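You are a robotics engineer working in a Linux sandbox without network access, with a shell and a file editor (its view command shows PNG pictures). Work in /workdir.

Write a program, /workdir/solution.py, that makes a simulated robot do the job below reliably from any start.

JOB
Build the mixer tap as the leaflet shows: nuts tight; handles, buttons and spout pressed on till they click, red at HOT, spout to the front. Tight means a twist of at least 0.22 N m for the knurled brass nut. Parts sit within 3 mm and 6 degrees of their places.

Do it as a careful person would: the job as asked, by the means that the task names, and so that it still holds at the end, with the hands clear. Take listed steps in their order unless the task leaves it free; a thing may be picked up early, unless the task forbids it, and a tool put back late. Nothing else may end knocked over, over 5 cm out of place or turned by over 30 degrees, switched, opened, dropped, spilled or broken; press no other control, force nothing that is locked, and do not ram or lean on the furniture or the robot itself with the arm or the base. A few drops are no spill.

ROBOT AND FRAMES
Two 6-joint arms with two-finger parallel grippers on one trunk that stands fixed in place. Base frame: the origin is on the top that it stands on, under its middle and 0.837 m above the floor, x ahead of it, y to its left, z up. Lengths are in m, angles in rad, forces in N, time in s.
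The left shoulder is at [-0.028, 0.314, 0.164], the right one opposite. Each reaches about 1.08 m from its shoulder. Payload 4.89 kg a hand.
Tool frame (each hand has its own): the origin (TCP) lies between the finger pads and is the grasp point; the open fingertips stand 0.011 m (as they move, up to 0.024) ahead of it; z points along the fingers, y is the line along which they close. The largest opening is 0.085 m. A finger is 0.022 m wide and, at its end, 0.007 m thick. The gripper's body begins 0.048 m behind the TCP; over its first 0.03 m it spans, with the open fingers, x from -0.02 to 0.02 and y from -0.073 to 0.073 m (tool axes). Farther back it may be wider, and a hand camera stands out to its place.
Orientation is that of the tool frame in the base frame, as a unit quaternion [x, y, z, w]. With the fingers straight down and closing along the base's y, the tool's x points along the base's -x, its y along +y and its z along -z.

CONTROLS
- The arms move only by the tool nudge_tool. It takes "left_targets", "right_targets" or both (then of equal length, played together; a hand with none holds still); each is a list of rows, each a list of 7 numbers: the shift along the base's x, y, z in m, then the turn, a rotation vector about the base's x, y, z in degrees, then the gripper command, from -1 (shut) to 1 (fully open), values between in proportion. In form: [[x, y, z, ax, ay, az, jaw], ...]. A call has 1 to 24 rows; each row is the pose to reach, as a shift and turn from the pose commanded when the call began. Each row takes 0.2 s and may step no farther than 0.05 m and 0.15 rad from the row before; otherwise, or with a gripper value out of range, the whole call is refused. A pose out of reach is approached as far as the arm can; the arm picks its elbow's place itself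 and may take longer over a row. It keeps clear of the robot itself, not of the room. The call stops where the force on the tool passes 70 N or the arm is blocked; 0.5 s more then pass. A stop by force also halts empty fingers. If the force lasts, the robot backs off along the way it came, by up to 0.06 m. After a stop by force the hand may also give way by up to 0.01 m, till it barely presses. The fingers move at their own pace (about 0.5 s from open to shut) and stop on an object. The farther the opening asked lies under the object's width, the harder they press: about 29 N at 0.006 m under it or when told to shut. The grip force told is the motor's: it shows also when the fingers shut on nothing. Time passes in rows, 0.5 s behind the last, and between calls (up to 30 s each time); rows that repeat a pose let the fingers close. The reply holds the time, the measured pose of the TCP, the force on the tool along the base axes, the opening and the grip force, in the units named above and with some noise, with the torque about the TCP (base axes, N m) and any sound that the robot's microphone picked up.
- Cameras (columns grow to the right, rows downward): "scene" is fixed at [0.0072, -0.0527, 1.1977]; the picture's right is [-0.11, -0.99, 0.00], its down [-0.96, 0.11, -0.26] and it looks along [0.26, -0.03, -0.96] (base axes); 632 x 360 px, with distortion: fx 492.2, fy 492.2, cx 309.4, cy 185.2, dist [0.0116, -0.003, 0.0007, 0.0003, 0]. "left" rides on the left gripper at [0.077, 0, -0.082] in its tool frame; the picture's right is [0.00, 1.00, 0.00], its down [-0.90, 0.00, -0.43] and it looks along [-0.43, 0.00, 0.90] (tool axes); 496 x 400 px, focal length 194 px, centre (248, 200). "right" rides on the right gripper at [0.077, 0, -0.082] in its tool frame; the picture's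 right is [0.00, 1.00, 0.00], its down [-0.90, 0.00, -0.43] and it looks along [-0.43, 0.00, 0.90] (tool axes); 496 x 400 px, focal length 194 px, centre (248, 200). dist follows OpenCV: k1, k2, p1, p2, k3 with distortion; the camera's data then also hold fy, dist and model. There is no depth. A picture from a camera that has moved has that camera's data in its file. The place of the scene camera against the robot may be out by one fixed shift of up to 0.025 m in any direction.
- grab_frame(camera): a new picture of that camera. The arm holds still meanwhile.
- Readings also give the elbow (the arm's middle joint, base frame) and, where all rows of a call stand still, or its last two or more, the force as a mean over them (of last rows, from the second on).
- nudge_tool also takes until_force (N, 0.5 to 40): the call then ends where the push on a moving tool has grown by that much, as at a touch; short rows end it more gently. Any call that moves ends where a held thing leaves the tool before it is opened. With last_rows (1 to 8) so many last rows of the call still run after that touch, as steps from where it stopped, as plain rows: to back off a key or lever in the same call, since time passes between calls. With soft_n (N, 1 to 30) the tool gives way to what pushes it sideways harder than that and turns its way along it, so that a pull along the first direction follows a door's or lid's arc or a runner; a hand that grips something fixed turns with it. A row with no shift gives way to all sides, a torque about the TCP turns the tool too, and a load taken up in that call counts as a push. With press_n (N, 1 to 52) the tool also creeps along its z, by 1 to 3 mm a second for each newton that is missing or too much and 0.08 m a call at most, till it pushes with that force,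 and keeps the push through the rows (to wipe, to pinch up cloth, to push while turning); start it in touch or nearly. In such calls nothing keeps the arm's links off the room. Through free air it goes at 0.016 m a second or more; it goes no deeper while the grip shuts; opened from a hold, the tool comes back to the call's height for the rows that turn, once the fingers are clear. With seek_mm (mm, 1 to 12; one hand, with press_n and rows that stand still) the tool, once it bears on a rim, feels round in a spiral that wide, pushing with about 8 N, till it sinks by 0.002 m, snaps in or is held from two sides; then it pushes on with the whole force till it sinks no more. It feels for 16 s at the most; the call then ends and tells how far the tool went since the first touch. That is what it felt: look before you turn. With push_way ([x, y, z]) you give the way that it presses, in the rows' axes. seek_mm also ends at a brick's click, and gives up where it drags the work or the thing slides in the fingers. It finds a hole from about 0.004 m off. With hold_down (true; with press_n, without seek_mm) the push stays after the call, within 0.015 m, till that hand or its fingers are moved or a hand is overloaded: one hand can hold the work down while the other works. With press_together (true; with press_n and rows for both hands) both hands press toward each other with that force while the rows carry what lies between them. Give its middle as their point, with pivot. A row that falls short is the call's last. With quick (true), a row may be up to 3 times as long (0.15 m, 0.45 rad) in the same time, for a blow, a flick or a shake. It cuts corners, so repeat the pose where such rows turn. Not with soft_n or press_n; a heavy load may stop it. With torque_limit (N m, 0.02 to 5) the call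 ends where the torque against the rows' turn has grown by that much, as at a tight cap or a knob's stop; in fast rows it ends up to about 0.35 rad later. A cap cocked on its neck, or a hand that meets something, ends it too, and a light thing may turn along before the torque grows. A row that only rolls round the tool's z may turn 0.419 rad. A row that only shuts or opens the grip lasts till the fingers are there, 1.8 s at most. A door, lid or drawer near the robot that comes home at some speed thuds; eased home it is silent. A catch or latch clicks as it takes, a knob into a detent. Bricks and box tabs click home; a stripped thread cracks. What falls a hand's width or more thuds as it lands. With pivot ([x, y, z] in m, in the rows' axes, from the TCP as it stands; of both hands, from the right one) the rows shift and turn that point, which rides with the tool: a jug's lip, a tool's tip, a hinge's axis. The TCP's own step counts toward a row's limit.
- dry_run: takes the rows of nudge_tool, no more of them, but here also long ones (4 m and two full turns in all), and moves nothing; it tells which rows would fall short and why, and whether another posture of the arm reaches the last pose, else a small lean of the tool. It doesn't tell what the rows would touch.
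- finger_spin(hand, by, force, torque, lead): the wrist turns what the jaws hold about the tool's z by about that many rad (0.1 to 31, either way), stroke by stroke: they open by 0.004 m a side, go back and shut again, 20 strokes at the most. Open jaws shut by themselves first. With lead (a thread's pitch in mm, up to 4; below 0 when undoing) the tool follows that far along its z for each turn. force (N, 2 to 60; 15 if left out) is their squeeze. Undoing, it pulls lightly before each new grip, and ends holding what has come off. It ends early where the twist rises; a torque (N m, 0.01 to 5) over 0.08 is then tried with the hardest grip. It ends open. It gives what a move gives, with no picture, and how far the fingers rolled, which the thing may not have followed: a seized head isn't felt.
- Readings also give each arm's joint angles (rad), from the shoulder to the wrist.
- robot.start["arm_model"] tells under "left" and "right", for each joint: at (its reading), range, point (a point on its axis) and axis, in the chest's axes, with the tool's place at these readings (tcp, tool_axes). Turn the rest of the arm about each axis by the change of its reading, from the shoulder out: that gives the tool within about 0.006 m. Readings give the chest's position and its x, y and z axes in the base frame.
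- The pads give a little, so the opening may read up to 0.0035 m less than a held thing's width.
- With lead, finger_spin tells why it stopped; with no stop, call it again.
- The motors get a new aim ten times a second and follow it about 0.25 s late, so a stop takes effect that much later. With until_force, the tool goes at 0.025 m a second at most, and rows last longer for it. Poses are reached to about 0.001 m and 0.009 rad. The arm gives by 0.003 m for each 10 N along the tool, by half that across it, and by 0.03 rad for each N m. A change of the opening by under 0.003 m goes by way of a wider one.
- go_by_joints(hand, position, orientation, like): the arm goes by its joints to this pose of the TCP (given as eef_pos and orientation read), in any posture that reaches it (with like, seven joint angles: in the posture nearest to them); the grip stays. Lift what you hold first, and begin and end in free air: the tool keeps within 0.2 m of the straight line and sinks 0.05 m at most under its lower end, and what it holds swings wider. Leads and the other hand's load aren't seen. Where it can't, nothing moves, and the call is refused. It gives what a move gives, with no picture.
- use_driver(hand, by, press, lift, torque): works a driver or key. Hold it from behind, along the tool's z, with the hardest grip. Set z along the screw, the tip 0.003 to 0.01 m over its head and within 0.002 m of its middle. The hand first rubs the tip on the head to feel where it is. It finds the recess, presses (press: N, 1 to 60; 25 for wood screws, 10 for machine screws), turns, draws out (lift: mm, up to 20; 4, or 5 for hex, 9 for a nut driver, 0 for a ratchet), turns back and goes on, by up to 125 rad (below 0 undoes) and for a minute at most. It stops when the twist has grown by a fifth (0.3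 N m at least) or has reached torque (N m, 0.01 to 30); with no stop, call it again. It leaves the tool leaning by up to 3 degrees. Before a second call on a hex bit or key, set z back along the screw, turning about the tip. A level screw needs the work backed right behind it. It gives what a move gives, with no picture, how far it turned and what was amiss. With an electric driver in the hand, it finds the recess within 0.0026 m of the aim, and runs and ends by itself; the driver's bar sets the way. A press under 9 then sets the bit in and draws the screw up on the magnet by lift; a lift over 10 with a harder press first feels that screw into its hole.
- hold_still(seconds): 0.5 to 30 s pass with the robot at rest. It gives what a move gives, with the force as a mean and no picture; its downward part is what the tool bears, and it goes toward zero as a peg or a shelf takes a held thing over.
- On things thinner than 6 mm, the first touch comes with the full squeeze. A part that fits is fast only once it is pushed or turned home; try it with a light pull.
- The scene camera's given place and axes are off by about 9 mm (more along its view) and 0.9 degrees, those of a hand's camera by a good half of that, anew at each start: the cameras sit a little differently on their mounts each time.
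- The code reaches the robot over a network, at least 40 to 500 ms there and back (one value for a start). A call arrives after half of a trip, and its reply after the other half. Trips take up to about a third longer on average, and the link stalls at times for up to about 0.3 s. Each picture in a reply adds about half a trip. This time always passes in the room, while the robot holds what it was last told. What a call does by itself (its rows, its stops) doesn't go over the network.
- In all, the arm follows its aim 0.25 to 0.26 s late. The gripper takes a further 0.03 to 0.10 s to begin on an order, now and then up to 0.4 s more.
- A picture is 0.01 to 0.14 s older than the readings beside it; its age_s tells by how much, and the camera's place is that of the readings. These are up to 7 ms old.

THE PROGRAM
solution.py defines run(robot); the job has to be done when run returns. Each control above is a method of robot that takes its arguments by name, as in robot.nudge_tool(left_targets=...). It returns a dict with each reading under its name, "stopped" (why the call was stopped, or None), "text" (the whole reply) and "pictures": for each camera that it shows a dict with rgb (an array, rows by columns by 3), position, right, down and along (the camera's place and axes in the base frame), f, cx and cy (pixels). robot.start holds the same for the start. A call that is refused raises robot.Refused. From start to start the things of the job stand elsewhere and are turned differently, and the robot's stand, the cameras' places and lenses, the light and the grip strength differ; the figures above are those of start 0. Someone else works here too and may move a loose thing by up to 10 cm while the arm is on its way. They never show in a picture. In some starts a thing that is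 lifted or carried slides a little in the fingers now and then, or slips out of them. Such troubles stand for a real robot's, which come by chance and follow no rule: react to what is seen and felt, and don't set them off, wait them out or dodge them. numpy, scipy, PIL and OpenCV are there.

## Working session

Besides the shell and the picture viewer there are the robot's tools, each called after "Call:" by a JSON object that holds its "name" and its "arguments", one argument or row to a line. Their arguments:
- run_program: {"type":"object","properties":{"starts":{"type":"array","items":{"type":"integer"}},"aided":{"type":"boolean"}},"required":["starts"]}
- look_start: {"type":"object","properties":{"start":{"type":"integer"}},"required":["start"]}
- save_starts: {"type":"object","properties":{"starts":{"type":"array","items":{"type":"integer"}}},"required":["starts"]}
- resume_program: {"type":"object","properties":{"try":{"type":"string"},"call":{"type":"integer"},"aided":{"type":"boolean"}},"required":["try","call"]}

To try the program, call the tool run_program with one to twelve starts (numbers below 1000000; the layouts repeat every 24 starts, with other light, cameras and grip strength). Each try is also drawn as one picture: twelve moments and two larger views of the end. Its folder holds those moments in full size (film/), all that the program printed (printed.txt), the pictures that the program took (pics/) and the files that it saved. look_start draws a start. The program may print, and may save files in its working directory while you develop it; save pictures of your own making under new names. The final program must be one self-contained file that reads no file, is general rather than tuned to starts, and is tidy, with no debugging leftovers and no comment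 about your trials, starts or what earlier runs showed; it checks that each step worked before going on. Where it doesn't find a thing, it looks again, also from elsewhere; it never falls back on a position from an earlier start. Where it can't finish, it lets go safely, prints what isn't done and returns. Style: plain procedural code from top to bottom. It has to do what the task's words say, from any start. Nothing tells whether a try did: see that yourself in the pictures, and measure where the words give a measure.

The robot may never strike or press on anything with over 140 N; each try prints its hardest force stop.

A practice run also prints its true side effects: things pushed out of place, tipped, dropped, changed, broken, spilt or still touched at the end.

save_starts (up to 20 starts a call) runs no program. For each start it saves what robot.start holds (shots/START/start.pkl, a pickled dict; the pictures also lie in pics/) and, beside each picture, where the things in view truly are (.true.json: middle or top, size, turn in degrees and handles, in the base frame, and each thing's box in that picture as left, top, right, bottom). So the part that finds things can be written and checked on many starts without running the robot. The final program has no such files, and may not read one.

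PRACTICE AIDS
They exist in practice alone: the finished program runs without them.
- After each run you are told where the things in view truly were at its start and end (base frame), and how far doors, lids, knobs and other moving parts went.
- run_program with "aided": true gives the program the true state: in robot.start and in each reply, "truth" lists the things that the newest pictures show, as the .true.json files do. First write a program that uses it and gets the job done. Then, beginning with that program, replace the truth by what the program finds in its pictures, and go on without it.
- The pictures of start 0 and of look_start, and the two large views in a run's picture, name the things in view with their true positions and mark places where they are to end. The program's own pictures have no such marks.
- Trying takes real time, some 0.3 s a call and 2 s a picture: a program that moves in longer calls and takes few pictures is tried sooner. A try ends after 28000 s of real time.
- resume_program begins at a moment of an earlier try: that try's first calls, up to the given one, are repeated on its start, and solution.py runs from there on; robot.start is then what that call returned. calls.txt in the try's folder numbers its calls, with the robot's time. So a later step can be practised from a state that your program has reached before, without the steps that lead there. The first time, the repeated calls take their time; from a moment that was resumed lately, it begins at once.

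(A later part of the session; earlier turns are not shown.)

```bash
cd /workdir && cat src/g_fit.py src/h_find.py src/i_look.py
```

```text
# ---------------------------------------------------------------- fitting outlines to pictures

def hidden_by(part, points, eye):
    """Which points the part hides from the eye."""
    way, size = unit(eye - points), part.shape.size
    passing = dot(middle_of(part) - points, way)
    near = (length(points + way * passing[:, None] - middle_of(part)) < size) & (passing > -size)
    hidden = np.zeros(len(points), bool)
    if near.any() and part.kind != "tray":
        steps = np.maximum(passing[near, None] + np.arange(-size, size, 0.001 + size / 40), 0.0015)
        march = points[near, None] + way[near, None] * steps[..., None]
        hidden[near] = inside(part.shape, (march - part.origin) @ part.axes, 0.6 * MM).any(1)
    return hidden


def edge_lines(view, part):
    """The lines in space along which a part may show an edge in this view."""
    lines = []
    for piece in part.shape.pieces:
        points = part.origin + (piece[:, None, :1] * ring(1, 0) + piece[:, None, 1:] * UP).reshape(-1, 3) @ part.axes.T
        hull = cv2.convexHull(project(view, points).astype(np.float32), returnPoints=False)[:, 0]
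        lines.append(points[[*hull, hull[0]]])
    lines += [part.origin + np.vstack([loop, loop[:1]]) @ part.axes.T for loop in part.shape.loops]
    for a, b, radius in part.shape.rods:
        a, b = part.origin + part.axes @ a, part.origin + part.axes @ b
        sight = unit((a + b) / 2 - view.place)
        if length(b - a) < MM:
            lines.append(a + ring(radius, 0, 24)[[*range(24), 0]] @ frame_about(sight).T)
        else:
            lines += [np.array([a, b]) + side * radius * unit(np.cross(sight, b - a)) for side in (1, -1)]
    return lines


def outline(view, parts, others=(), rough=False):
    """Points on the edges that the parts show in this view, with the edges' normals in the picture; if rough, also some hidden ones."""
    points, steps = [], []
    for line in (line for part in parts for line in edge_lines(view, part)):
        way = np.concatenate([[0], np.cumsum(length(np.diff(project(view, line), axis=0)))])
        at = np.linspace(0, way[-1], int(np.clip(way[-1] / 2.5, min(len(line), 8), 90)) + 1)
        even = np.column_stack([np.interp(at, way, column) for column in line.T])
        points.append((even[1:] + even[:-1]) / 2)
        steps.append(np.diff(even, axis=0))
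    points, steps = np.vstack(points), np.vstack(steps)
    keep = np.ones(len(points), bool) if rough else in_sight(view, points)
    for part in [] if rough and parts[0].shape.rods else [*parts, *others]:
        keep[keep] = ~hidden_by(part, points[keep], view.place)
    along = unit(project(view, points + steps / 2) - project(view, points - steps / 2))
    return points[keep], along[keep, ::-1] * [1, -1]


def edge_evidence(views, parts, others, pivot, reach):
    """How clearly an edge shows at each offset (px) from each outline point, and how a shift or turn moves the point."""
    offsets = np.arange(-reach, reach + 0.1, 0.5)
    others = [part for part in others if length(middle_of(part) - pivot) < parts[0].shape.size + part.shape.size + 0.06]
    profiles, slopes = [np.zeros((0, len(offsets)))], [np.zeros((0, 6))]
    for view in views:
        points, normals = outline(view, parts, [*others, *view.held])
        if len(points):
            pixels = project(view, points)
            across = pixels[:, None] + normals[:, None] * offsets[:, None]
            du, dv, nu, nv = sample(view.du, across), sample(view.dv, across), normals[:, :1, None], normals[:, 1:, None]
            profiles.append(np.maximum(length(du * nu + dv * nv) - 1.5 * length(dv * nu - du * nv), 0))
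            shift = np.column_stack([dot(project(view, points + way * 1e-4) - pixels, normals) * 1e4 for way in np.eye(3)])
            slopes.append(np.column_stack([shift, np.cross(points - pivot, shift)]))
    return offsets, np.vstack(profiles), np.vstack(slopes)


def slide(views, parts, ways, reach, others=()):
    """The parts, shifted along the ways by up to the reach to where their outlines lie best on edges."""
    pivot = middle_of(parts[0])
    scale = views[0].f / min(length(view.place - pivot) for view in views)
    steps = np.linspace(-reach, reach, 2 * int(np.clip(reach * scale * 1.3, 2, 14 if len(ways) < 3 else 6)) + 1)
    shifts = np.array(list(itertools.product(steps, repeat=len(ways)))) @ np.array(ways)
    offsets, profiles, slopes = edge_evidence(views, parts, others, pivot, np.ceil(1.7 * reach * scale) + 2)
    if len(profiles) < 12:
        return parts
    index = np.clip(np.rint((shifts @ slopes[:, :3].T - offsets[0]) * 2).astype(int), 0, len(offsets) - 1)
    scores = (profiles / (profiles + 0.05))[np.arange(len(profiles)), index].mean(1)
    return [shifted(part, shifts[scores.argmax()]) for part in parts]


def fit(views, parts, ways, hinges=(), others=(), blurs=(1.5, 1.0, 0.7), about=None):
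    """The parts, moved as one along the ways and about the hinges till their outlines lie on edges, and how well they do."""
    freedoms = np.array([[*way * MM, 0, 0, 0] for way in ways] + [[0, 0, 0, *hinge * 0.03] for hinge in hinges])
    for blur in blurs:
        pivot = middle_of(parts[0]) if about is None else about
        offsets, profiles, slopes = edge_evidence(views, parts, others, pivot, np.ceil(3 * blur) + 1)
        if len(profiles) < 12:
            return parts, 0.0
        slopes, amount = slopes @ freedoms.T, np.zeros(len(freedoms))
        weights = (profiles / (profiles.max(1, keepdims=True) + 0.03)) ** 2
        for _ in range(12):
            pull = weights * np.exp(-0.5 * ((offsets - (slopes @ amount)[:, None]) / blur) ** 2)
            amount = np.linalg.solve(slopes.T @ (slopes * pull.sum(1)[:, None]) + 0.02 * np.eye(len(amount)), slopes.T @ (pull @ offsets))
        twist = amount @ freedoms
        parts = [shifted(part, twist[:3], turn(twist[3:]), pivot) for part in parts]
    clarity = (profiles * (abs(offsets - (slopes @ amount)[:, None]) <= 0.75)).max(1)
    return parts, (clarity / (clarity + 0.05)).mean()


# ---------------------------------------------------------------- finding things

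# Poses of each hand for looking over the whole top: x, y, z, yaw and lean (degrees).
LOOKOUTS = {"right": [(0.31, -0.54, 0.21, -170, 0), (0.37, -0.43, 0.22, -100, 0), (0.48, -0.38, 0.22, -45, -5), (0.47, -0.54, 0.22, 15, -10),
                      (0.36, -0.53, 0.22, 70, -10), (0.42, -0.26, 0.22, 0, 0), (0.43, -0.12, 0.23, 45, 10), (0.33, -0.04, 0.21, 100, -15),
                      (0.27, -0.12, 0.2, 170, 25), (0.3, -0.28, 0.21, 160, 0)],
            "left": [(0.28, 0.06, 0.21, 30, -15), (0.43, 0.03, 0.23, -20, 10), (0.4, -0.16, 0.22, -60, 0), (0.26, -0.3, 0.2, -90, 10),
                     (0.27, -0.2, 0.2, -160, 0), (0.25, 0.02, 0.2, -175, 25), (0.32, -0.05, 0.21, -110, -15)]}


CELLS = np.array([[(x, y, 0.0) for y in np.arange(-0.72, 0.27, 0.003)] for x in np.arange(-0.07, 0.68, 0.003)])

# Colours against the counter's (brightness, red over green, green over blue) and how far they stray.
BRASS, CHROME = ((-0.7, 0.35, 1.35), (0.9, 0.25, 0.5)), ((-0.4, -0.05, -0.05), (0.9, 0.3, 0.45))
COLOURS = {"seal": ((-0.6, 1.13, 0.33), (0.9, 0.25, 0.25)), "red button": ((-0.6, 1.8, -0.05), (0.9, 0.35, 0.25)),
           "blue button": ((-0.4, -0.72, -1.15), (0.9, 0.28, 0.3)), "nut": BRASS, "cartridge": BRASS,
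           "collar": ((-1.3, -0.03, -0.08), (0.6, 0.2, 0.3)), "tray": ((-0.5, -0.37, -0.58), (0.7, 0.15, 0.2)),
           "plate": ((-0.75, -0.08, -0.15), (0.5, 0.12, 0.15)), "red dot": ((-0.5, 1.5, 0), (0.8, 0.45, 0.3))}

# How each kind of part may rest, likeliest first: its tilt and the step between the headings to try (degrees).
RESTS = {"seal": [(0, 360), (90, 36)], "red button": [(0, 360), (180, 360), (90, 30)], "blue button": [(0, 360), (180, 360), (90, 30)],
         "nut": [(0, 360), (25, 45), (180, 360), (90, 30)], "cartridge": [(0, 360), (101, 15), (78, 15)],
         "collar": [(0, 360), (25, 45), (90, 36)], "riser": [(0, 360), (93, 8)], "spout": [(0, 10), (90, 10), (-90, 10)],
         "handle": [(0, 52), (35, 15), (160, 15)], "spring": [(0, 360), (90, 24)], "cover": [(0, 360), (20, 45), (180, 360), (105, 30)]}
ON_PEDESTALS = ("seal", "red button", "blue button")
LEAST_LIKENESS = {"seal": (0.6, 0.4), "red button": (0.6, 0.3), "blue button": (0.5, 0.25), "nut": (0.58, 0.3), "cartridge": (0.45, 0.35),
                  "collar": (0.55, 0.25), "riser": (0.46, 0.35), "spout": (0.45, 0.5), "handle": (0.39, 0.6), "spring": (0.44, 0.65),
                  "cover": (0.42, 0.7)}  # of a part's edges and of its colour


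def look_over(hand):
    views = []
    for *tcp, yaw, lean in LOOKOUTS[hand]:
        go(hand, np.array(tcp), pointing(yaw * DEG, lean * DEG))
        views.append(take_view(hand))
    return views


def likeness(view, colours, kind):
    mean, stray = np.float32(COLOURS.get(kind, CHROME))
    return np.exp(-0.5 * (((colours - now.tint[view.hand] - mean) / stray) ** 2).sum(-1))


def worth(view, points):
    """How much a view tells about these places."""
    return in_sight(view, points, 0.003) * np.clip(1 - (length(points - view.place) / 0.6) ** 2, 0, 1)


def cell_worth(view):
    if view.cells is None:
        view.cells = cv2.resize(worth(view, CELLS[::4, ::4] + 0.015 * UP), CELLS.shape[1::-1])
    return view.cells


def best_views(views, place, count=6):
    worths = [worth(view, place[None])[0] for view in views]
    return [views[k] for k in np.argsort(worths)[::-1][:count] if worths[k] > 0]


def counter_tint(views):
    return np.median(np.vstack([sample(view.planes, project(view, CELLS))[(cell_worth(view) > 0.5) & (abs(CELLS[..., 0] - 0.28) < 0.22)]
                                for view in views]), 0)


def colour_map(views, kind, height):
    """For each cell, how much of this colour the views see at that height over it."""
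    total = sum(cell_worth(view) * likeness(view, sample(view.planes, project(view, CELLS + height * UP)), kind) for view in views)
    return total / (sum(cell_worth(view) for view in views) + 0.15)


def at_cells(image, points):
    return sample(image.astype(np.float32), (points[..., 1::-1] - CELLS[0, 0, 1::-1]) / 0.003)


def peaks(image, count, apart=0.02):
    rows, columns = np.nonzero((image == maximum_filter(image, int(apart / 0.003) * 2 + 1)) & (image > 0))
    order = np.argsort(-image[rows, columns])[:count]
    return list(zip(rows[order], columns[order]))


def find_leaflet(points):
    """The block behind the leaflet's face, from the points matched on it."""
    face = points[(points[:, 0] > 0.42) & (points[:, 2] > 0.012)]
    feet = face[:, 0] - face[:, 2] * np.tan(LEAFLET_LEAN)
    if len(face) < 20:
        return now.leaflet
    foot = feet[(abs(feet[:, None] - feet) < 0.003).sum(1).argmax()]
    low, high = np.percentile(face[abs(feet - foot) < 0.004, 1], [1, 99])
    return leaflet_block(np.array([foot, (low + high) / 2, 0]), 2 * LEAFLET_WIDTH - min(high - low + 0.03, LEAFLET_WIDTH))


def find_tray(views):
    blue = cv2.morphologyEx(np.uint8(colour_map(views, "tray", 0.01) > 0.35), cv2.MORPH_OPEN, np.ones((3, 3)))
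    count, labels, sizes, _ = cv2.connectedComponentsWithStats(blue)
    if count < 2:
        raise Trouble("the tray is not to be seen")
    centre, (wide, long), angle = cv2.minAreaRect(np.float32(CELLS[labels == 1 + sizes[1:, 4].argmax()][:, :2]))
    tray = thing("tray", [*centre, 0], turn(UP * wrap((angle + 90 * (wide > long)) * DEG, np.pi)))
    (tray,), score = fit(views, [tray], [EX, EY], [UP], blurs=(4, 2, 1))
    if score < 0.3:
        raise Trouble("the tray is not to be seen")
    return tray


def body_at(centre, axes):
    return [thing("plate", centre, axes)] + [thing("socket", centre + axes[:, 0] * k * SOCKET_SPACING, axes) for k in (-1, 0, 1)]


def find_body(views):
    """The plate, its x from HOT to COLD, and the three sockets; found by the plate's dark face and its two dots."""
    red, blue, dark = (colour_map(views, kind, 0.013) for kind in ("red dot", "blue button", "plate"))
    face = np.array([(x, y, 0) for x in np.linspace(-0.11, 0.11, 12) for y in (-0.05, 0.046)])
    spins = turn(np.arange(0, 360, 1.5)[:, None] * DEG * UP)
    guesses = []
    for cell in peaks(cv2.GaussianBlur(red, (0, 0), 1.5), 40):
        centres = CELLS[cell] - spins @ RED_DOT
        scores = at_cells(dark, carried(centres, spins, face)).mean(1) * at_cells(blue, carried(centres, spins, ring(0.004, 0, 5) + BLUE_DOT)).mean(1)
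        guesses.append((scores.max() * min(red[cell], 0.15), centres[scores.argmax()], spins[scores.argmax()]))
    score, centre, axes = max(guesses, key=lambda guess: guess[0], default=(0, None, None))
    if score > 0.002:
        body, score = fit(best_views(views, centre, 8), body_at(centre, axes), [EX, EY], [UP], blurs=(3, 1.5, 1, 0.7))
    if score < 0.3:
        raise Trouble("the mixer body is not to be seen")
    return body


def on_slab(slab, points):
    return (abs((points - slab.origin) @ slab.axes)[..., :2] < slab.shape.slab[:2]).all(-1)


def ground_height(points):
    return np.maximum(*(on_slab(slab, points) * slab.shape.slab[2] for slab in (now.tray, now.tap[0])))


def edge_maps(view):
    """For twelve directions, how much clearer than usual thereabouts an edge lies at or beside each pixel."""
    if view.edges is None:
        uu, uv, vv = dot(view.du, view.du), dot(view.du, view.dv), dot(view.dv, view.dv)
        maps = []
        for c, s, _ in np.float32(ring(1, 0, 24)[:12]):
            across = np.maximum(c * c * uu + 2 * c * s * uv + s * s * vv, 0)
            edge = np.maximum(np.sqrt(across) - 1.5 * np.sqrt(np.maximum(uu + vv - across, 0)), 0)
            maps.append(cv2.dilate(edge / (edge + 0.05), np.ones((3, 3))))
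        view.edges = np.int8(100 * (np.array(maps) - 0.6 * cv2.GaussianBlur(np.mean(maps, 0), (0, 0), 4)))
    return view.edges


def edge_map(views, part, where, heights):
    """For the cells where it may be, how well the part's outline lies on edges with its middle over the cell."""
    total, weight = np.zeros(where.shape), np.full(where.shape, 0.3)
    rows, columns = np.nonzero(where)
    tiles = rows // 40 * 100 + columns // 40
    for tile in np.unique(tiles):
        cells = rows[tiles == tile], columns[tiles == tile]
        places = CELLS[cells] + heights[cells][:, None] * UP
        centre = places.mean(0)
        for view in sorted(views, key=lambda view: -cell_worth(view)[cells].mean())[:5]:
            points, normals = outline(view, [shifted(part, centre - level(middle_of(part)))], rough=True)
            pick = np.linspace(0, len(points) - 1, min(len(points), 48)).astype(int)
            local = np.float32((points[pick] - centre) @ view.axes) + np.float32((places - view.place) @ view.axes)[:, None]
            u, v = (np.rint(view.centre[k] + view.f * local[..., k] / np.maximum(local[..., 2], 0.01)).astype(int) for k in (0, 1))
            maps, bins = edge_maps(view), np.rint(bearing(normals[pick]) / np.pi * 12).astype(int) % 12
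            total[cells] += cell_worth(view)[cells] * maps[bins, np.clip(v, 0, maps.shape[1] - 1), np.clip(u, 0, maps.shape[2] - 1)].mean(1)
            weight[cells] += cell_worth(view)[cells]
    return total / weight / 100


def resting(kind, tilt, yaw):
    """A part at rest on the counter with this tilt; a tilted handle leans on two of its arms."""
    axes = turn(UP * yaw) @ turn(EX * tilt) @ turn(UP * np.pi / 4 * (kind == "handle"))
    balls = balls_of([thing(kind, np.zeros(3), axes)])
    return thing(kind, -UP * (balls[:, 2] - balls[:, 3]).min(), axes)


def colour_match(views, part):
    points = balls_of([part])[:, :3]
    if is_round(part):
        points += 0.25 * (middle_of(part) - points)
    seen = [likeness(view, sample(view.planes, project(view, points)[None])[0], part.kind)[in_sight(view, points)] for view in views]
    return np.concatenate(seen + [[0]]).mean()


def is_round(part):
    return not part.shape.rods


def measure(views, part, others, blurs=(2, 1.5, 1, 0.7)):
    """A loose part's pose by the views and how well that fits them; upright and on its support where that fits as well."""
    spins = [] if is_round(part) else [part.axes[:, 2]]
    (free,), score = fit(views, [part], [EX, EY, UP], [*part.axes.T[:2], *spins], others, blurs)
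    choices = [(score - 0.04, free)]
    if min(tilt_of(part.axes), tilt_of(free.axes)) < 20 * DEG:
        axes = turn(UP * bearing(free.axes[:, 0])) if spins else np.eye(3)
        origin = level(middle_of(free) - axes @ part.shape.middle)
        ground = ground_height(origin)
        for height in {ground, ground * (1.9 if part.kind in ON_PEDESTALS else 1)}:
            (upright,), score = fit(views, [thing(part.kind, origin + height * UP, axes)], [EX, EY], [UP] * len(spins), others, blurs[-3:])
            choices.append((score, upright))
    score, part = max(choices, key=lambda choice: choice[0])
    return part, score


def overlap(part, others):
    """Whether the part would reach into any of the others."""
    points = balls_of([part])[:, :3]
    points = np.vstack([points, (points + middle_of(part)) / 2])
    return any(inside(other.shape, (points - other.origin) @ other.axes, 0.0015).mean() > 0.04 for other in others)


def sureness(views, part, score):
    """Over 1 where the edges and the colour speak for the part, it is not sunk in and not a dot on the plate; upside down is less likely."""
    edges, colour = LEAST_LIKENESS[part.kind]
    balls = balls_of([part])
    clearance = np.percentile(balls[:, 2] - balls[:, 3] - ground_height(balls[:, :3]), 2)
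    dots = now.tap[0].origin + np.array([RED_DOT, BLUE_DOT]) @ now.tap[0].axes.T
    odds = (clearance > -0.0045) * (length(level(dots - middle_of(part))).min() > 0.008) * (0.9 if tilt_of(part.axes) > 125 * DEG else 1)
    return odds * score / edges * min(1, colour_match(views, part) / colour) ** 2


def candidates(views, kind, count, where, tilt, yaws):
    """Likely poses of parts that rest with this tilt and one of these headings, each with its sureness."""
    heights = ground_height(CELLS) * (1.8 if kind in ON_PEDESTALS else 1)
    poses = [resting(kind, tilt * DEG, yaw) for yaw in yaws]
    maps, found = np.array([edge_map(views, pose, where, heights) for pose in poses]), []
    guesses = [(poses[maps[:, cell[0], cell[1]].argmax()], cell) for cell in peaks(maps.max(0), count + 12, 0.015)]
    guesses = [shifted(pose, CELLS[cell] + heights[cell] * UP - level(middle_of(pose))) for pose, cell in guesses]
    guesses = [guess for guess in guesses if not overlap(guess, things())
               and colour_match(best_views(views, middle_of(guess)), guess) > 0.5 * LEAST_LIKENESS[kind][1]]
    for guess in guesses[:count + 2]:
        near = best_views(views, middle_of(guess))
        part, score = measure(near, guess, things())
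        found.append((sureness(near, part, score), part))
    return found


def find_parts(views, kind, count, where):
    """Up to so many parts of this kind that are not yet known, in these cells."""
    if kind in COLOURS:
        where = where & (maximum_filter(np.max([colour_map(views, kind, height) for height in (0.008, 0.017, 0.026)], 0), 5) > 0.3)
    searches = [(where, tilt, np.arange(0, 360, step) * DEG) for tilt, step in RESTS[kind]]
    if kind in ("riser", "spout", "handle"):
        yaws = {"riser": [0], "spout": range(0, 360, 90), "handle": range(0, 90, 15)}[kind]
        searches.insert(0, (where & on_slab(now.tray, CELLS), 0, bearing(now.tray.axes[:, 0]) + np.array(yaws) * DEG))
    found, doubtful = [], where
    for cells, tilt, yaws in searches:
        found += candidates(views, kind, count, cells & doubtful, tilt, yaws)
        chosen = []
        for sure, part in sorted(found, key=lambda pair: -pair[0]):
            if sure > 1 and len(chosen) < count and not overlap(part, things() + [part for _, part in chosen]):
                chosen.append((sure, part))
        if len(chosen) == count and chosen[-1][0] > 1.1:
            doubtful = np.any([(length(level(CELLS - middle_of(part))) < 0.025) & (sure < 1.3) for sure, part in chosen], 0)
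        if not doubtful.any():
            break
    return [part for _, part in chosen]


# ---------------------------------------------------------------- keeping track of things

def loose(kind):
    return [part for part in now.loose if part.kind == kind]


def missing(kind):
    """How many parts of this kind are still to be fitted and have no known place."""
    wanted = sum(step[0] == kind for step in STEPS)
    return wanted - sum(part.kind == kind for part in things() + [now.load] * bool(now.load))


def moved_with(parts, plate):
    spin = plate.axes @ parts[0].axes.T
    return [shifted(part, plate.origin - parts[0].origin, spin, parts[0].origin) for part in parts]


def refit_tap(views):
    """Follows the tap where it has slid a little. Tells whether it is there."""
    tap = slide(views, now.tap, [EX, EY], 0.005)
    tap, score = fit(views, tap, [EX, EY], [UP], blurs=(2, 1, 0.7))
    if score > 0.4:
        now.tap = tap
    return score > 0.4


def take_stock(views):
    """Brings the places of the tray, the tap and the loose parts up to date with these views."""
    sight = sum(cell_worth(view) for view in views)
    shown = lambda part: at_cells(sight, middle_of(part)[None])[0] > 1.2
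    if not now.tray or shown(now.tray) and fit(views, [now.tray], [EX, EY], [UP], blurs=(1,))[1] < 0.3:
        now.tray = find_tray(views)
    if not now.tap:
        now.tap = find_body(views)
    elif shown(now.tap[0]) and not refit_tap(best_views(views, now.tap[0].origin)):
        now.tap = moved_with(now.tap, find_body(views)[0])
    for part in filter(shown, now.loose):
        now.loose, near = without(now.loose, part), best_views(views, middle_of(part))
        part, score = measure(near, part, things())
        now.loose += [part] * bool(sureness(near, part, score) > 0.95)
    open_top = (room_gap(CELLS + 0.01 * UP) > 0) & (length(CELLS[..., None, :] - trunk_balls()[[0, 4, 8], :3]).min(-1) > 0.08)
    for kind in filter(missing, RESTS):
        now.loose += find_parts(views, kind, missing(kind), (sight > 0.3) & open_top)


def survey():
    """Looks over the whole top with both hands' cameras; the first time, also finds how the cameras sit, and the leaflet."""
    views = {hand: look_over(hand) for hand in ([now.busy] if now.load else ["right", "left"])}
    if not now.tint:
        points = []
        for hand in HANDS:
            now.mount[hand], matched = calibrate(views[hand])
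            now.tint[hand] = counter_tint([correct_view(view, now.mount[hand]) for view in views[hand]])
            points.append(matched)
        now.leaflet = find_leaflet(np.vstack(points))
    take_stock(sum(views.values(), []))


def view_from(hand, tcp, tool):
    """A view from this pose, or from as near over it as there is room."""
    go(hand, tcp, tool)
    return take_view(hand)


def views_round(place, count=4):
    """Views of a place from several sides, by whichever hand gets there."""
    views, yaws = [], bearing(now.aim[now.busy][1][:, 0]) + np.pi + np.array([0, 90, 180, 270, 45, 135, 225, 315]) * DEG
    for hand in [now.busy] + [other(now.busy)] * (not now.load):
        for yaw in yaws:
            tcp, tool = level(place) - 0.04 * heading(yaw) + max(0.15, place[2] + 0.08) * UP, pointing(yaw)
            joints = joints_for(hand, tcp, tool)[None]
            if len(views) < count and not np.isnan(joints[0, 0]) and room_for(hand, joints, FULL_OPENING, [])[0] > 0.015:
                try:
                    views.append(view_from(hand, tcp, tool))
                except Trouble:
                    lift_clear(hand)
    return views
```

```bash
cd /workdir && cat src/j_grip.py src/z_run.py
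```

```text
# ---------------------------------------------------------------- choosing a grip

# For each kind (mm): its width in the fingers, how near to its foot they may come, and the top of the band that they can hold.
GRIPS = {kind: np.array(measures) * MM for kind, measures in {
    "seal": (18, 1.5, 3.5), "cartridge": (17.8, 12.5, 26), "riser": (15, 55, 100), "nut": (35.4, 3, 15), "cover": (44, 5, 19),
    "handle": (37, 9, 22), "red button": (17.6, 2.5, 9), "blue button": (17.6, 2.5, 9), "spring": (24, 30, 60),
    "collar": (28, 2.5, 10), "spout": (16, 52, 85)}.items()}
ENOUGH_ROOM, LEAST_ROOM, RELEASE = 0.005, 0.002, 0.009


def grip_poses(kind, lean, ahead, rise, step=15):
    """Tool poses in a part's frame, from each side that it allows; the fingertips' middle is ahead of its axis by so much."""
    width, low, _ = GRIPS[kind]
    sides = np.array({"handle": (45, 135, 225, 315), "spout": (0, 180, 90, 270)}.get(kind, range(0, 360, step))) * DEG
    tools = pointing(sides, lean)
    tips = heading(sides) * ahead * np.sign(lean) + UP * (low + rise + PAD_HALF_WIDTH * abs(np.sin(lean)))
    return tips - tools[..., 2] * tip_reach(width), tools


def grips_for(part):
    """The ways to hold a part as (drawback, lean, ahead, rise), best first; the drawback counts against the room round the hand."""
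    width, low, top = GRIPS[part.kind]
    axis, tilt, grips = np.arange(low, top, 0.2 * MM)[:, None] * UP, tilt_of(part.axes), []
    leans = np.array([0, 7, 15, 25, 35, 45, 60, 75, 90, 110, 135, 180]) * DEG
    for lean, ahead, rise in itertools.product([*leans, *-leans[1:-1]], (0, 0.0035, 0.007), (0, 0.003, 0.012)):
        tcps, tools = grip_poses(part.kind, lean, ahead, rise)
        on_pad = (axis - tcps[0]) @ tools[0]
        held = ((abs(on_pad[:, 0]) < PAD_HALF_WIDTH) & (on_pad[:, 2] < tip_reach(width))).sum() * 0.2 * MM / min(top - low, 0.012)
        slant = abs(abs(lean) - tilt) if tilt > 1 else abs(lean)
        if held > 0.4 and (lean or not ahead) and abs(abs(lean) - tilt) < 62 * DEG:
            grips.append((0.003 * slant * (3 if part.kind == "handle" else 1) + 0.0003 * (lean < 0) + 0.002 * (1 - min(held, 1))
                          + 0.05 * (ahead + rise), lean, ahead, rise))
    return sorted(grips)


def room_for(hand, joints, width, parts):
    """For each posture, the room round the hand and the arm; -1 where it meets the robot."""
    return np.where(robot_gap(hand, joints, width, PARKED[other(hand)]) > 0, scene_gap(hand, joints, width, parts), -1)


def obstacles(handled):
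    """All things; those being handled are known best, so the hand may come nearer to them."""
    shrunk = [thing(part.kind, part.origin, part.axes) for part in handled]
    for part in shrunk:
        part.shape = SimpleNamespace(**{**vars(part.shape), "balls": part.shape.balls - [0, 0, 0, 0.003]})
    return [part for part in things() if not any(part is each for each in handled)] + shrunk


def approaches(hand, part, poses, width, parts, height):
    """These grips on a part, each with the arm's posture and the least room on the way straight down from this much higher."""
    axes = frame_about(part.axes[:, 2]) if is_round(part) else part.axes
    tcps, tools, rises = part.origin + poses[0] @ axes.T, axes @ poses[1], np.array([0, 0.01, 0.025, *np.linspace(0.045, height, 3)])
    joints = joints_for(hand, tcps[:, None] + rises[:, None] * UP, np.repeat(tools[:, None], len(rises), 1))
    fair = (abs(np.diff(joints, axis=1)) < 0.6).all((1, 2)) & (abs(tools[:, 2, 1]) < 0.18) & (tools[:, 2, 2] < -0.45)
    rooms = np.where(fair, 2 * ENOUGH_ROOM, -1.0)
    for k in range(len(rises)):
        clear = rooms > LEAST_ROOM
        if clear.any():
            rooms[clear] = np.minimum(rooms[clear], room_for(hand, joints[clear, k], width, parts))
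    return SimpleNamespace(tcps=tcps, tools=tools, joints=np.nan_to_num(joints[:, 0]), rooms=np.where(rooms > LEAST_ROOM, rooms, -1))


def stack_under(place):
    return [part for part in now.tap[1:] if length(level(part.origin - place)) < 0.02]


def top_over(place):
    """The height of what stands at a place."""
    return max([place[2]] + [part.origin[2] + part.shape.height for part in stack_under(place)])


def plan_move(part, goal):
    """The hand, opening and tool poses with the most room for taking a part up and putting it at a goal; None if there are none."""
    width, best, least = GRIPS[part.kind][0], None, -0.1
    at_part, at_goal = obstacles([part]), without(obstacles(stack_under(goal.origin)), part)
    drop = max(0.08, top_over(goal.origin) + 0.03 - goal.origin[2])
    for (drawback, *grip), hand, spare in itertools.product(grips_for(part), (now.busy, other(now.busy)), (0.014, 0.008)):
        drawback += 0.0005 * (hand != now.busy) + 0.0015 * (spare < 0.01)
        if ENOUGH_ROOM - drawback <= least or abs(abs(grip[0]) - tilt_of(goal.axes)) > 62 * DEG:
            continue
        poses = grip_poses(part.kind, *grip)
        takes = approaches(hand, part, poses, width + spare, at_part, 0.08)
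        if takes.rooms.max() - drawback <= least:
            continue
        puts = approaches(hand, shifted(goal, 0.002 * UP), poses, width + RELEASE, at_goal, drop)
        rooms = np.minimum(takes.rooms[:, None], puts.rooms)
        if part.kind == "spout":
            rooms = np.where(np.eye(4), rooms - [0, 0.0005, 0.003, 0.003], -1)
        rolls = abs(takes.joints[:, 5:] - puts.joints[:, 5]) + abs(takes.joints[:, 5:] - joints_of(hand)[5])
        merits = 5 * np.minimum(rooms, ENOUGH_ROOM) + takes.rooms[:, None] + puts.rooms - 0.0005 * rolls
        i, j = np.unravel_index(merits.argmax(), merits.shape)
        if min(rooms[i, j], ENOUGH_ROOM) - drawback > least:
            least = min(rooms[i, j], ENOUGH_ROOM) - drawback
            best = SimpleNamespace(part=part, goal=goal, hand=hand, opening=width + spare, merit=least, grip=grip, room=rooms[i, j],
                                   tcp=takes.tcps[i], tool=takes.tools[i], last_tool=puts.tools[j], to_seat=bool(stack_under(goal.origin)))
    return best


def free_spots(part):
    """Clear, flat places between the tray and the tap or on the tray, the roomier and nearer first."""
    corners = now.tray.origin + (now.tray.shape.slab * [[1, 1, 0], [-1, 1, 0], [-1, -1, 0], [1, -1, 0]]) @ now.tray.axes.T
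    hull = cv2.convexHull(np.float32([*corners, now.tap[0].origin])[:, :2].copy())
    spots = np.array([cell for cell in CELLS[::4, ::4].reshape(-1, 3) if cv2.pointPolygonTest(hull, tuple(cell[:2]), True) > 0.02])
    balls = balls_of(without(things(), part))
    gaps = cdist(spots[:, :2], balls[:, :2]) - balls[:, 3]
    merits = np.minimum(gaps.min(1), 0.045) + 0.3 * np.minimum(gaps[:, balls[:, 2] > 0.02].min(1), 0.1) - 0.03 * length(spots - part.origin)
    merits[(gaps.min(1) < 0.024) | on_slab(now.tap[0], spots) | (room_gap(spots + 0.1 * UP) < 0.08)] = -1
    chosen = []
    for k in np.argsort(-merits):
        if merits[k] > -1 and len(chosen) < 4 and all(length(level(spots[k] - spot)) > 0.05 for spot in chosen):
            chosen.append(spots[k] + ground_height(spots[k]) * UP)
    return chosen


def plan_standing(part, spots):
    return next(filter(None, (plan_move(part, thing(part.kind, spot)) for spot in spots)), None)


def plan_relay(part):
    """A move that stands an awkward part on a free spot, or else lays it there so that it can be stood up next."""
    spots, tilt = free_spots(part), tilt_of(part.axes)
    plan = plan_standing(part, spots)
    for spot, yaw in itertools.product(spots if tilt > 1 else [], np.arange(0, 360, 45) * DEG):
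        if not plan:
            lying = resting(part.kind, tilt if tilt < 2 else np.pi / 2, yaw)
            lying = shifted(lying, spot - level(middle_of(lying)))
            plan = plan_standing(lying, [spot]) and plan_move(part, lying)
    return plan


def plan_turning(nut):
    """The hand and the tool poses round a nut's foot, clockwise, of the longest stroke that there is room for."""
    best, most, parts = None, 0, obstacles(stack_under(nut.origin)[:1] + [nut])
    for lean, hand in itertools.product(np.array([0, 27, 35, -27, -35]) * DEG, (now.busy, other(now.busy))):
        ease = 1 - 0.3 * abs(lean) - 0.1 * (hand != now.busy)
        if 11 * ease > most:
            tcps, tools = grip_poses("nut", lean, 0.004, 0, step=10)
            ways = approaches(hand, nut, (tcps[::-1], tools[::-1]), GRIPS["nut"][0] + RELEASE, parts, top_over(nut.origin) - 0.03)
            roomy = ways.rooms > 0.0035
            onward = roomy & np.roll(roomy, -1) & (abs(np.roll(ways.joints, -1, 0) - ways.joints) < 0.45).all(1)
            counts = np.array([np.append(np.roll(onward, -first), False).argmin() for first in range(36)])
            first, count = counts.argmax(), counts.max()
            if count >= 4 and min(count, 11) * ease > most:
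                stroke = (first + max(count - 12, 0) // 2 + np.arange(min(count, 12) + 1)) % 36
                most, best = min(count, 11) * ease, (hand, ways.tcps[stroke] - nut.origin, ways.tools[stroke])
    if not best:
        raise Trouble("there is no room to turn the nut")
    return best


def begin(robot):
    now.robot, now.reading, now.busy = robot, robot.start, "left"
    now.load, now.plan, now.lost_at, now.clicked = None, None, None, False
    now.aim = {hand: pose_of(hand) for hand in HANDS}
    now.jaw = {hand: FULL_OPENING for hand in HANDS}
    now.mount = {hand: np.zeros(6) for hand in HANDS}
    now.tray, now.tap, now.loose, now.tint = None, [], [], {}
    now.leaflet = leaflet_block(np.array([0.49, -0.2, 0]), 0.7)


def free_hand(keep_load):
    """Takes the hand up out of the work; a load that is not to be kept goes back to where it was taken."""
    hand = now.busy
    if not now.load and now.jaw[hand] == 0:
        set_jaw(hand, max(width_of(hand) + RELEASE, 0.03))
    lift_clear(hand)
    if now.load and not (keep_load and abs(width_of(hand) - GRIPS[now.load.kind][0]) < 0.0045 and now.plan.to_seat):
        set_down(hand, now.plan.tcp, now.plan.tool)


def persist(step, *arguments):
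    """Tries a step till it works, freeing the hand and looking about before each new try."""
    for attempt in range(8):
        try:
            if attempt:
                free_hand(attempt % 3)
                look_for_lost()
            return step(*arguments)
        except Trouble as trouble:
            last = trouble
    raise last


def do_step(kind, station):
    if not fitted(kind, station):
        fit_part(kind, station)
    check_seated(kind, station, [take_view(now.busy)])
    if kind == "nut":
        tighten(station)
        check_seated(kind, station, [take_view(now.busy)])


def clear_hands():
    free_hand(False)
    park(now.busy)


def run(robot):
    begin(robot)
    to_do = list(STEPS)
    try:
        persist(survey)
        while to_do:
            persist(do_step, *to_do[0])
            to_do.pop(0)
        print("The tap is built.")
    except Trouble as trouble:
        print(f"Stopped, as {trouble}. Not done:", ", ".join(f"{kind} {STATION_NAMES[station]}" for kind, station in to_do))
    try:
        persist(clear_hands)
    except Trouble as trouble:
        print(f"The hands are not clear, as {trouble}.")
```

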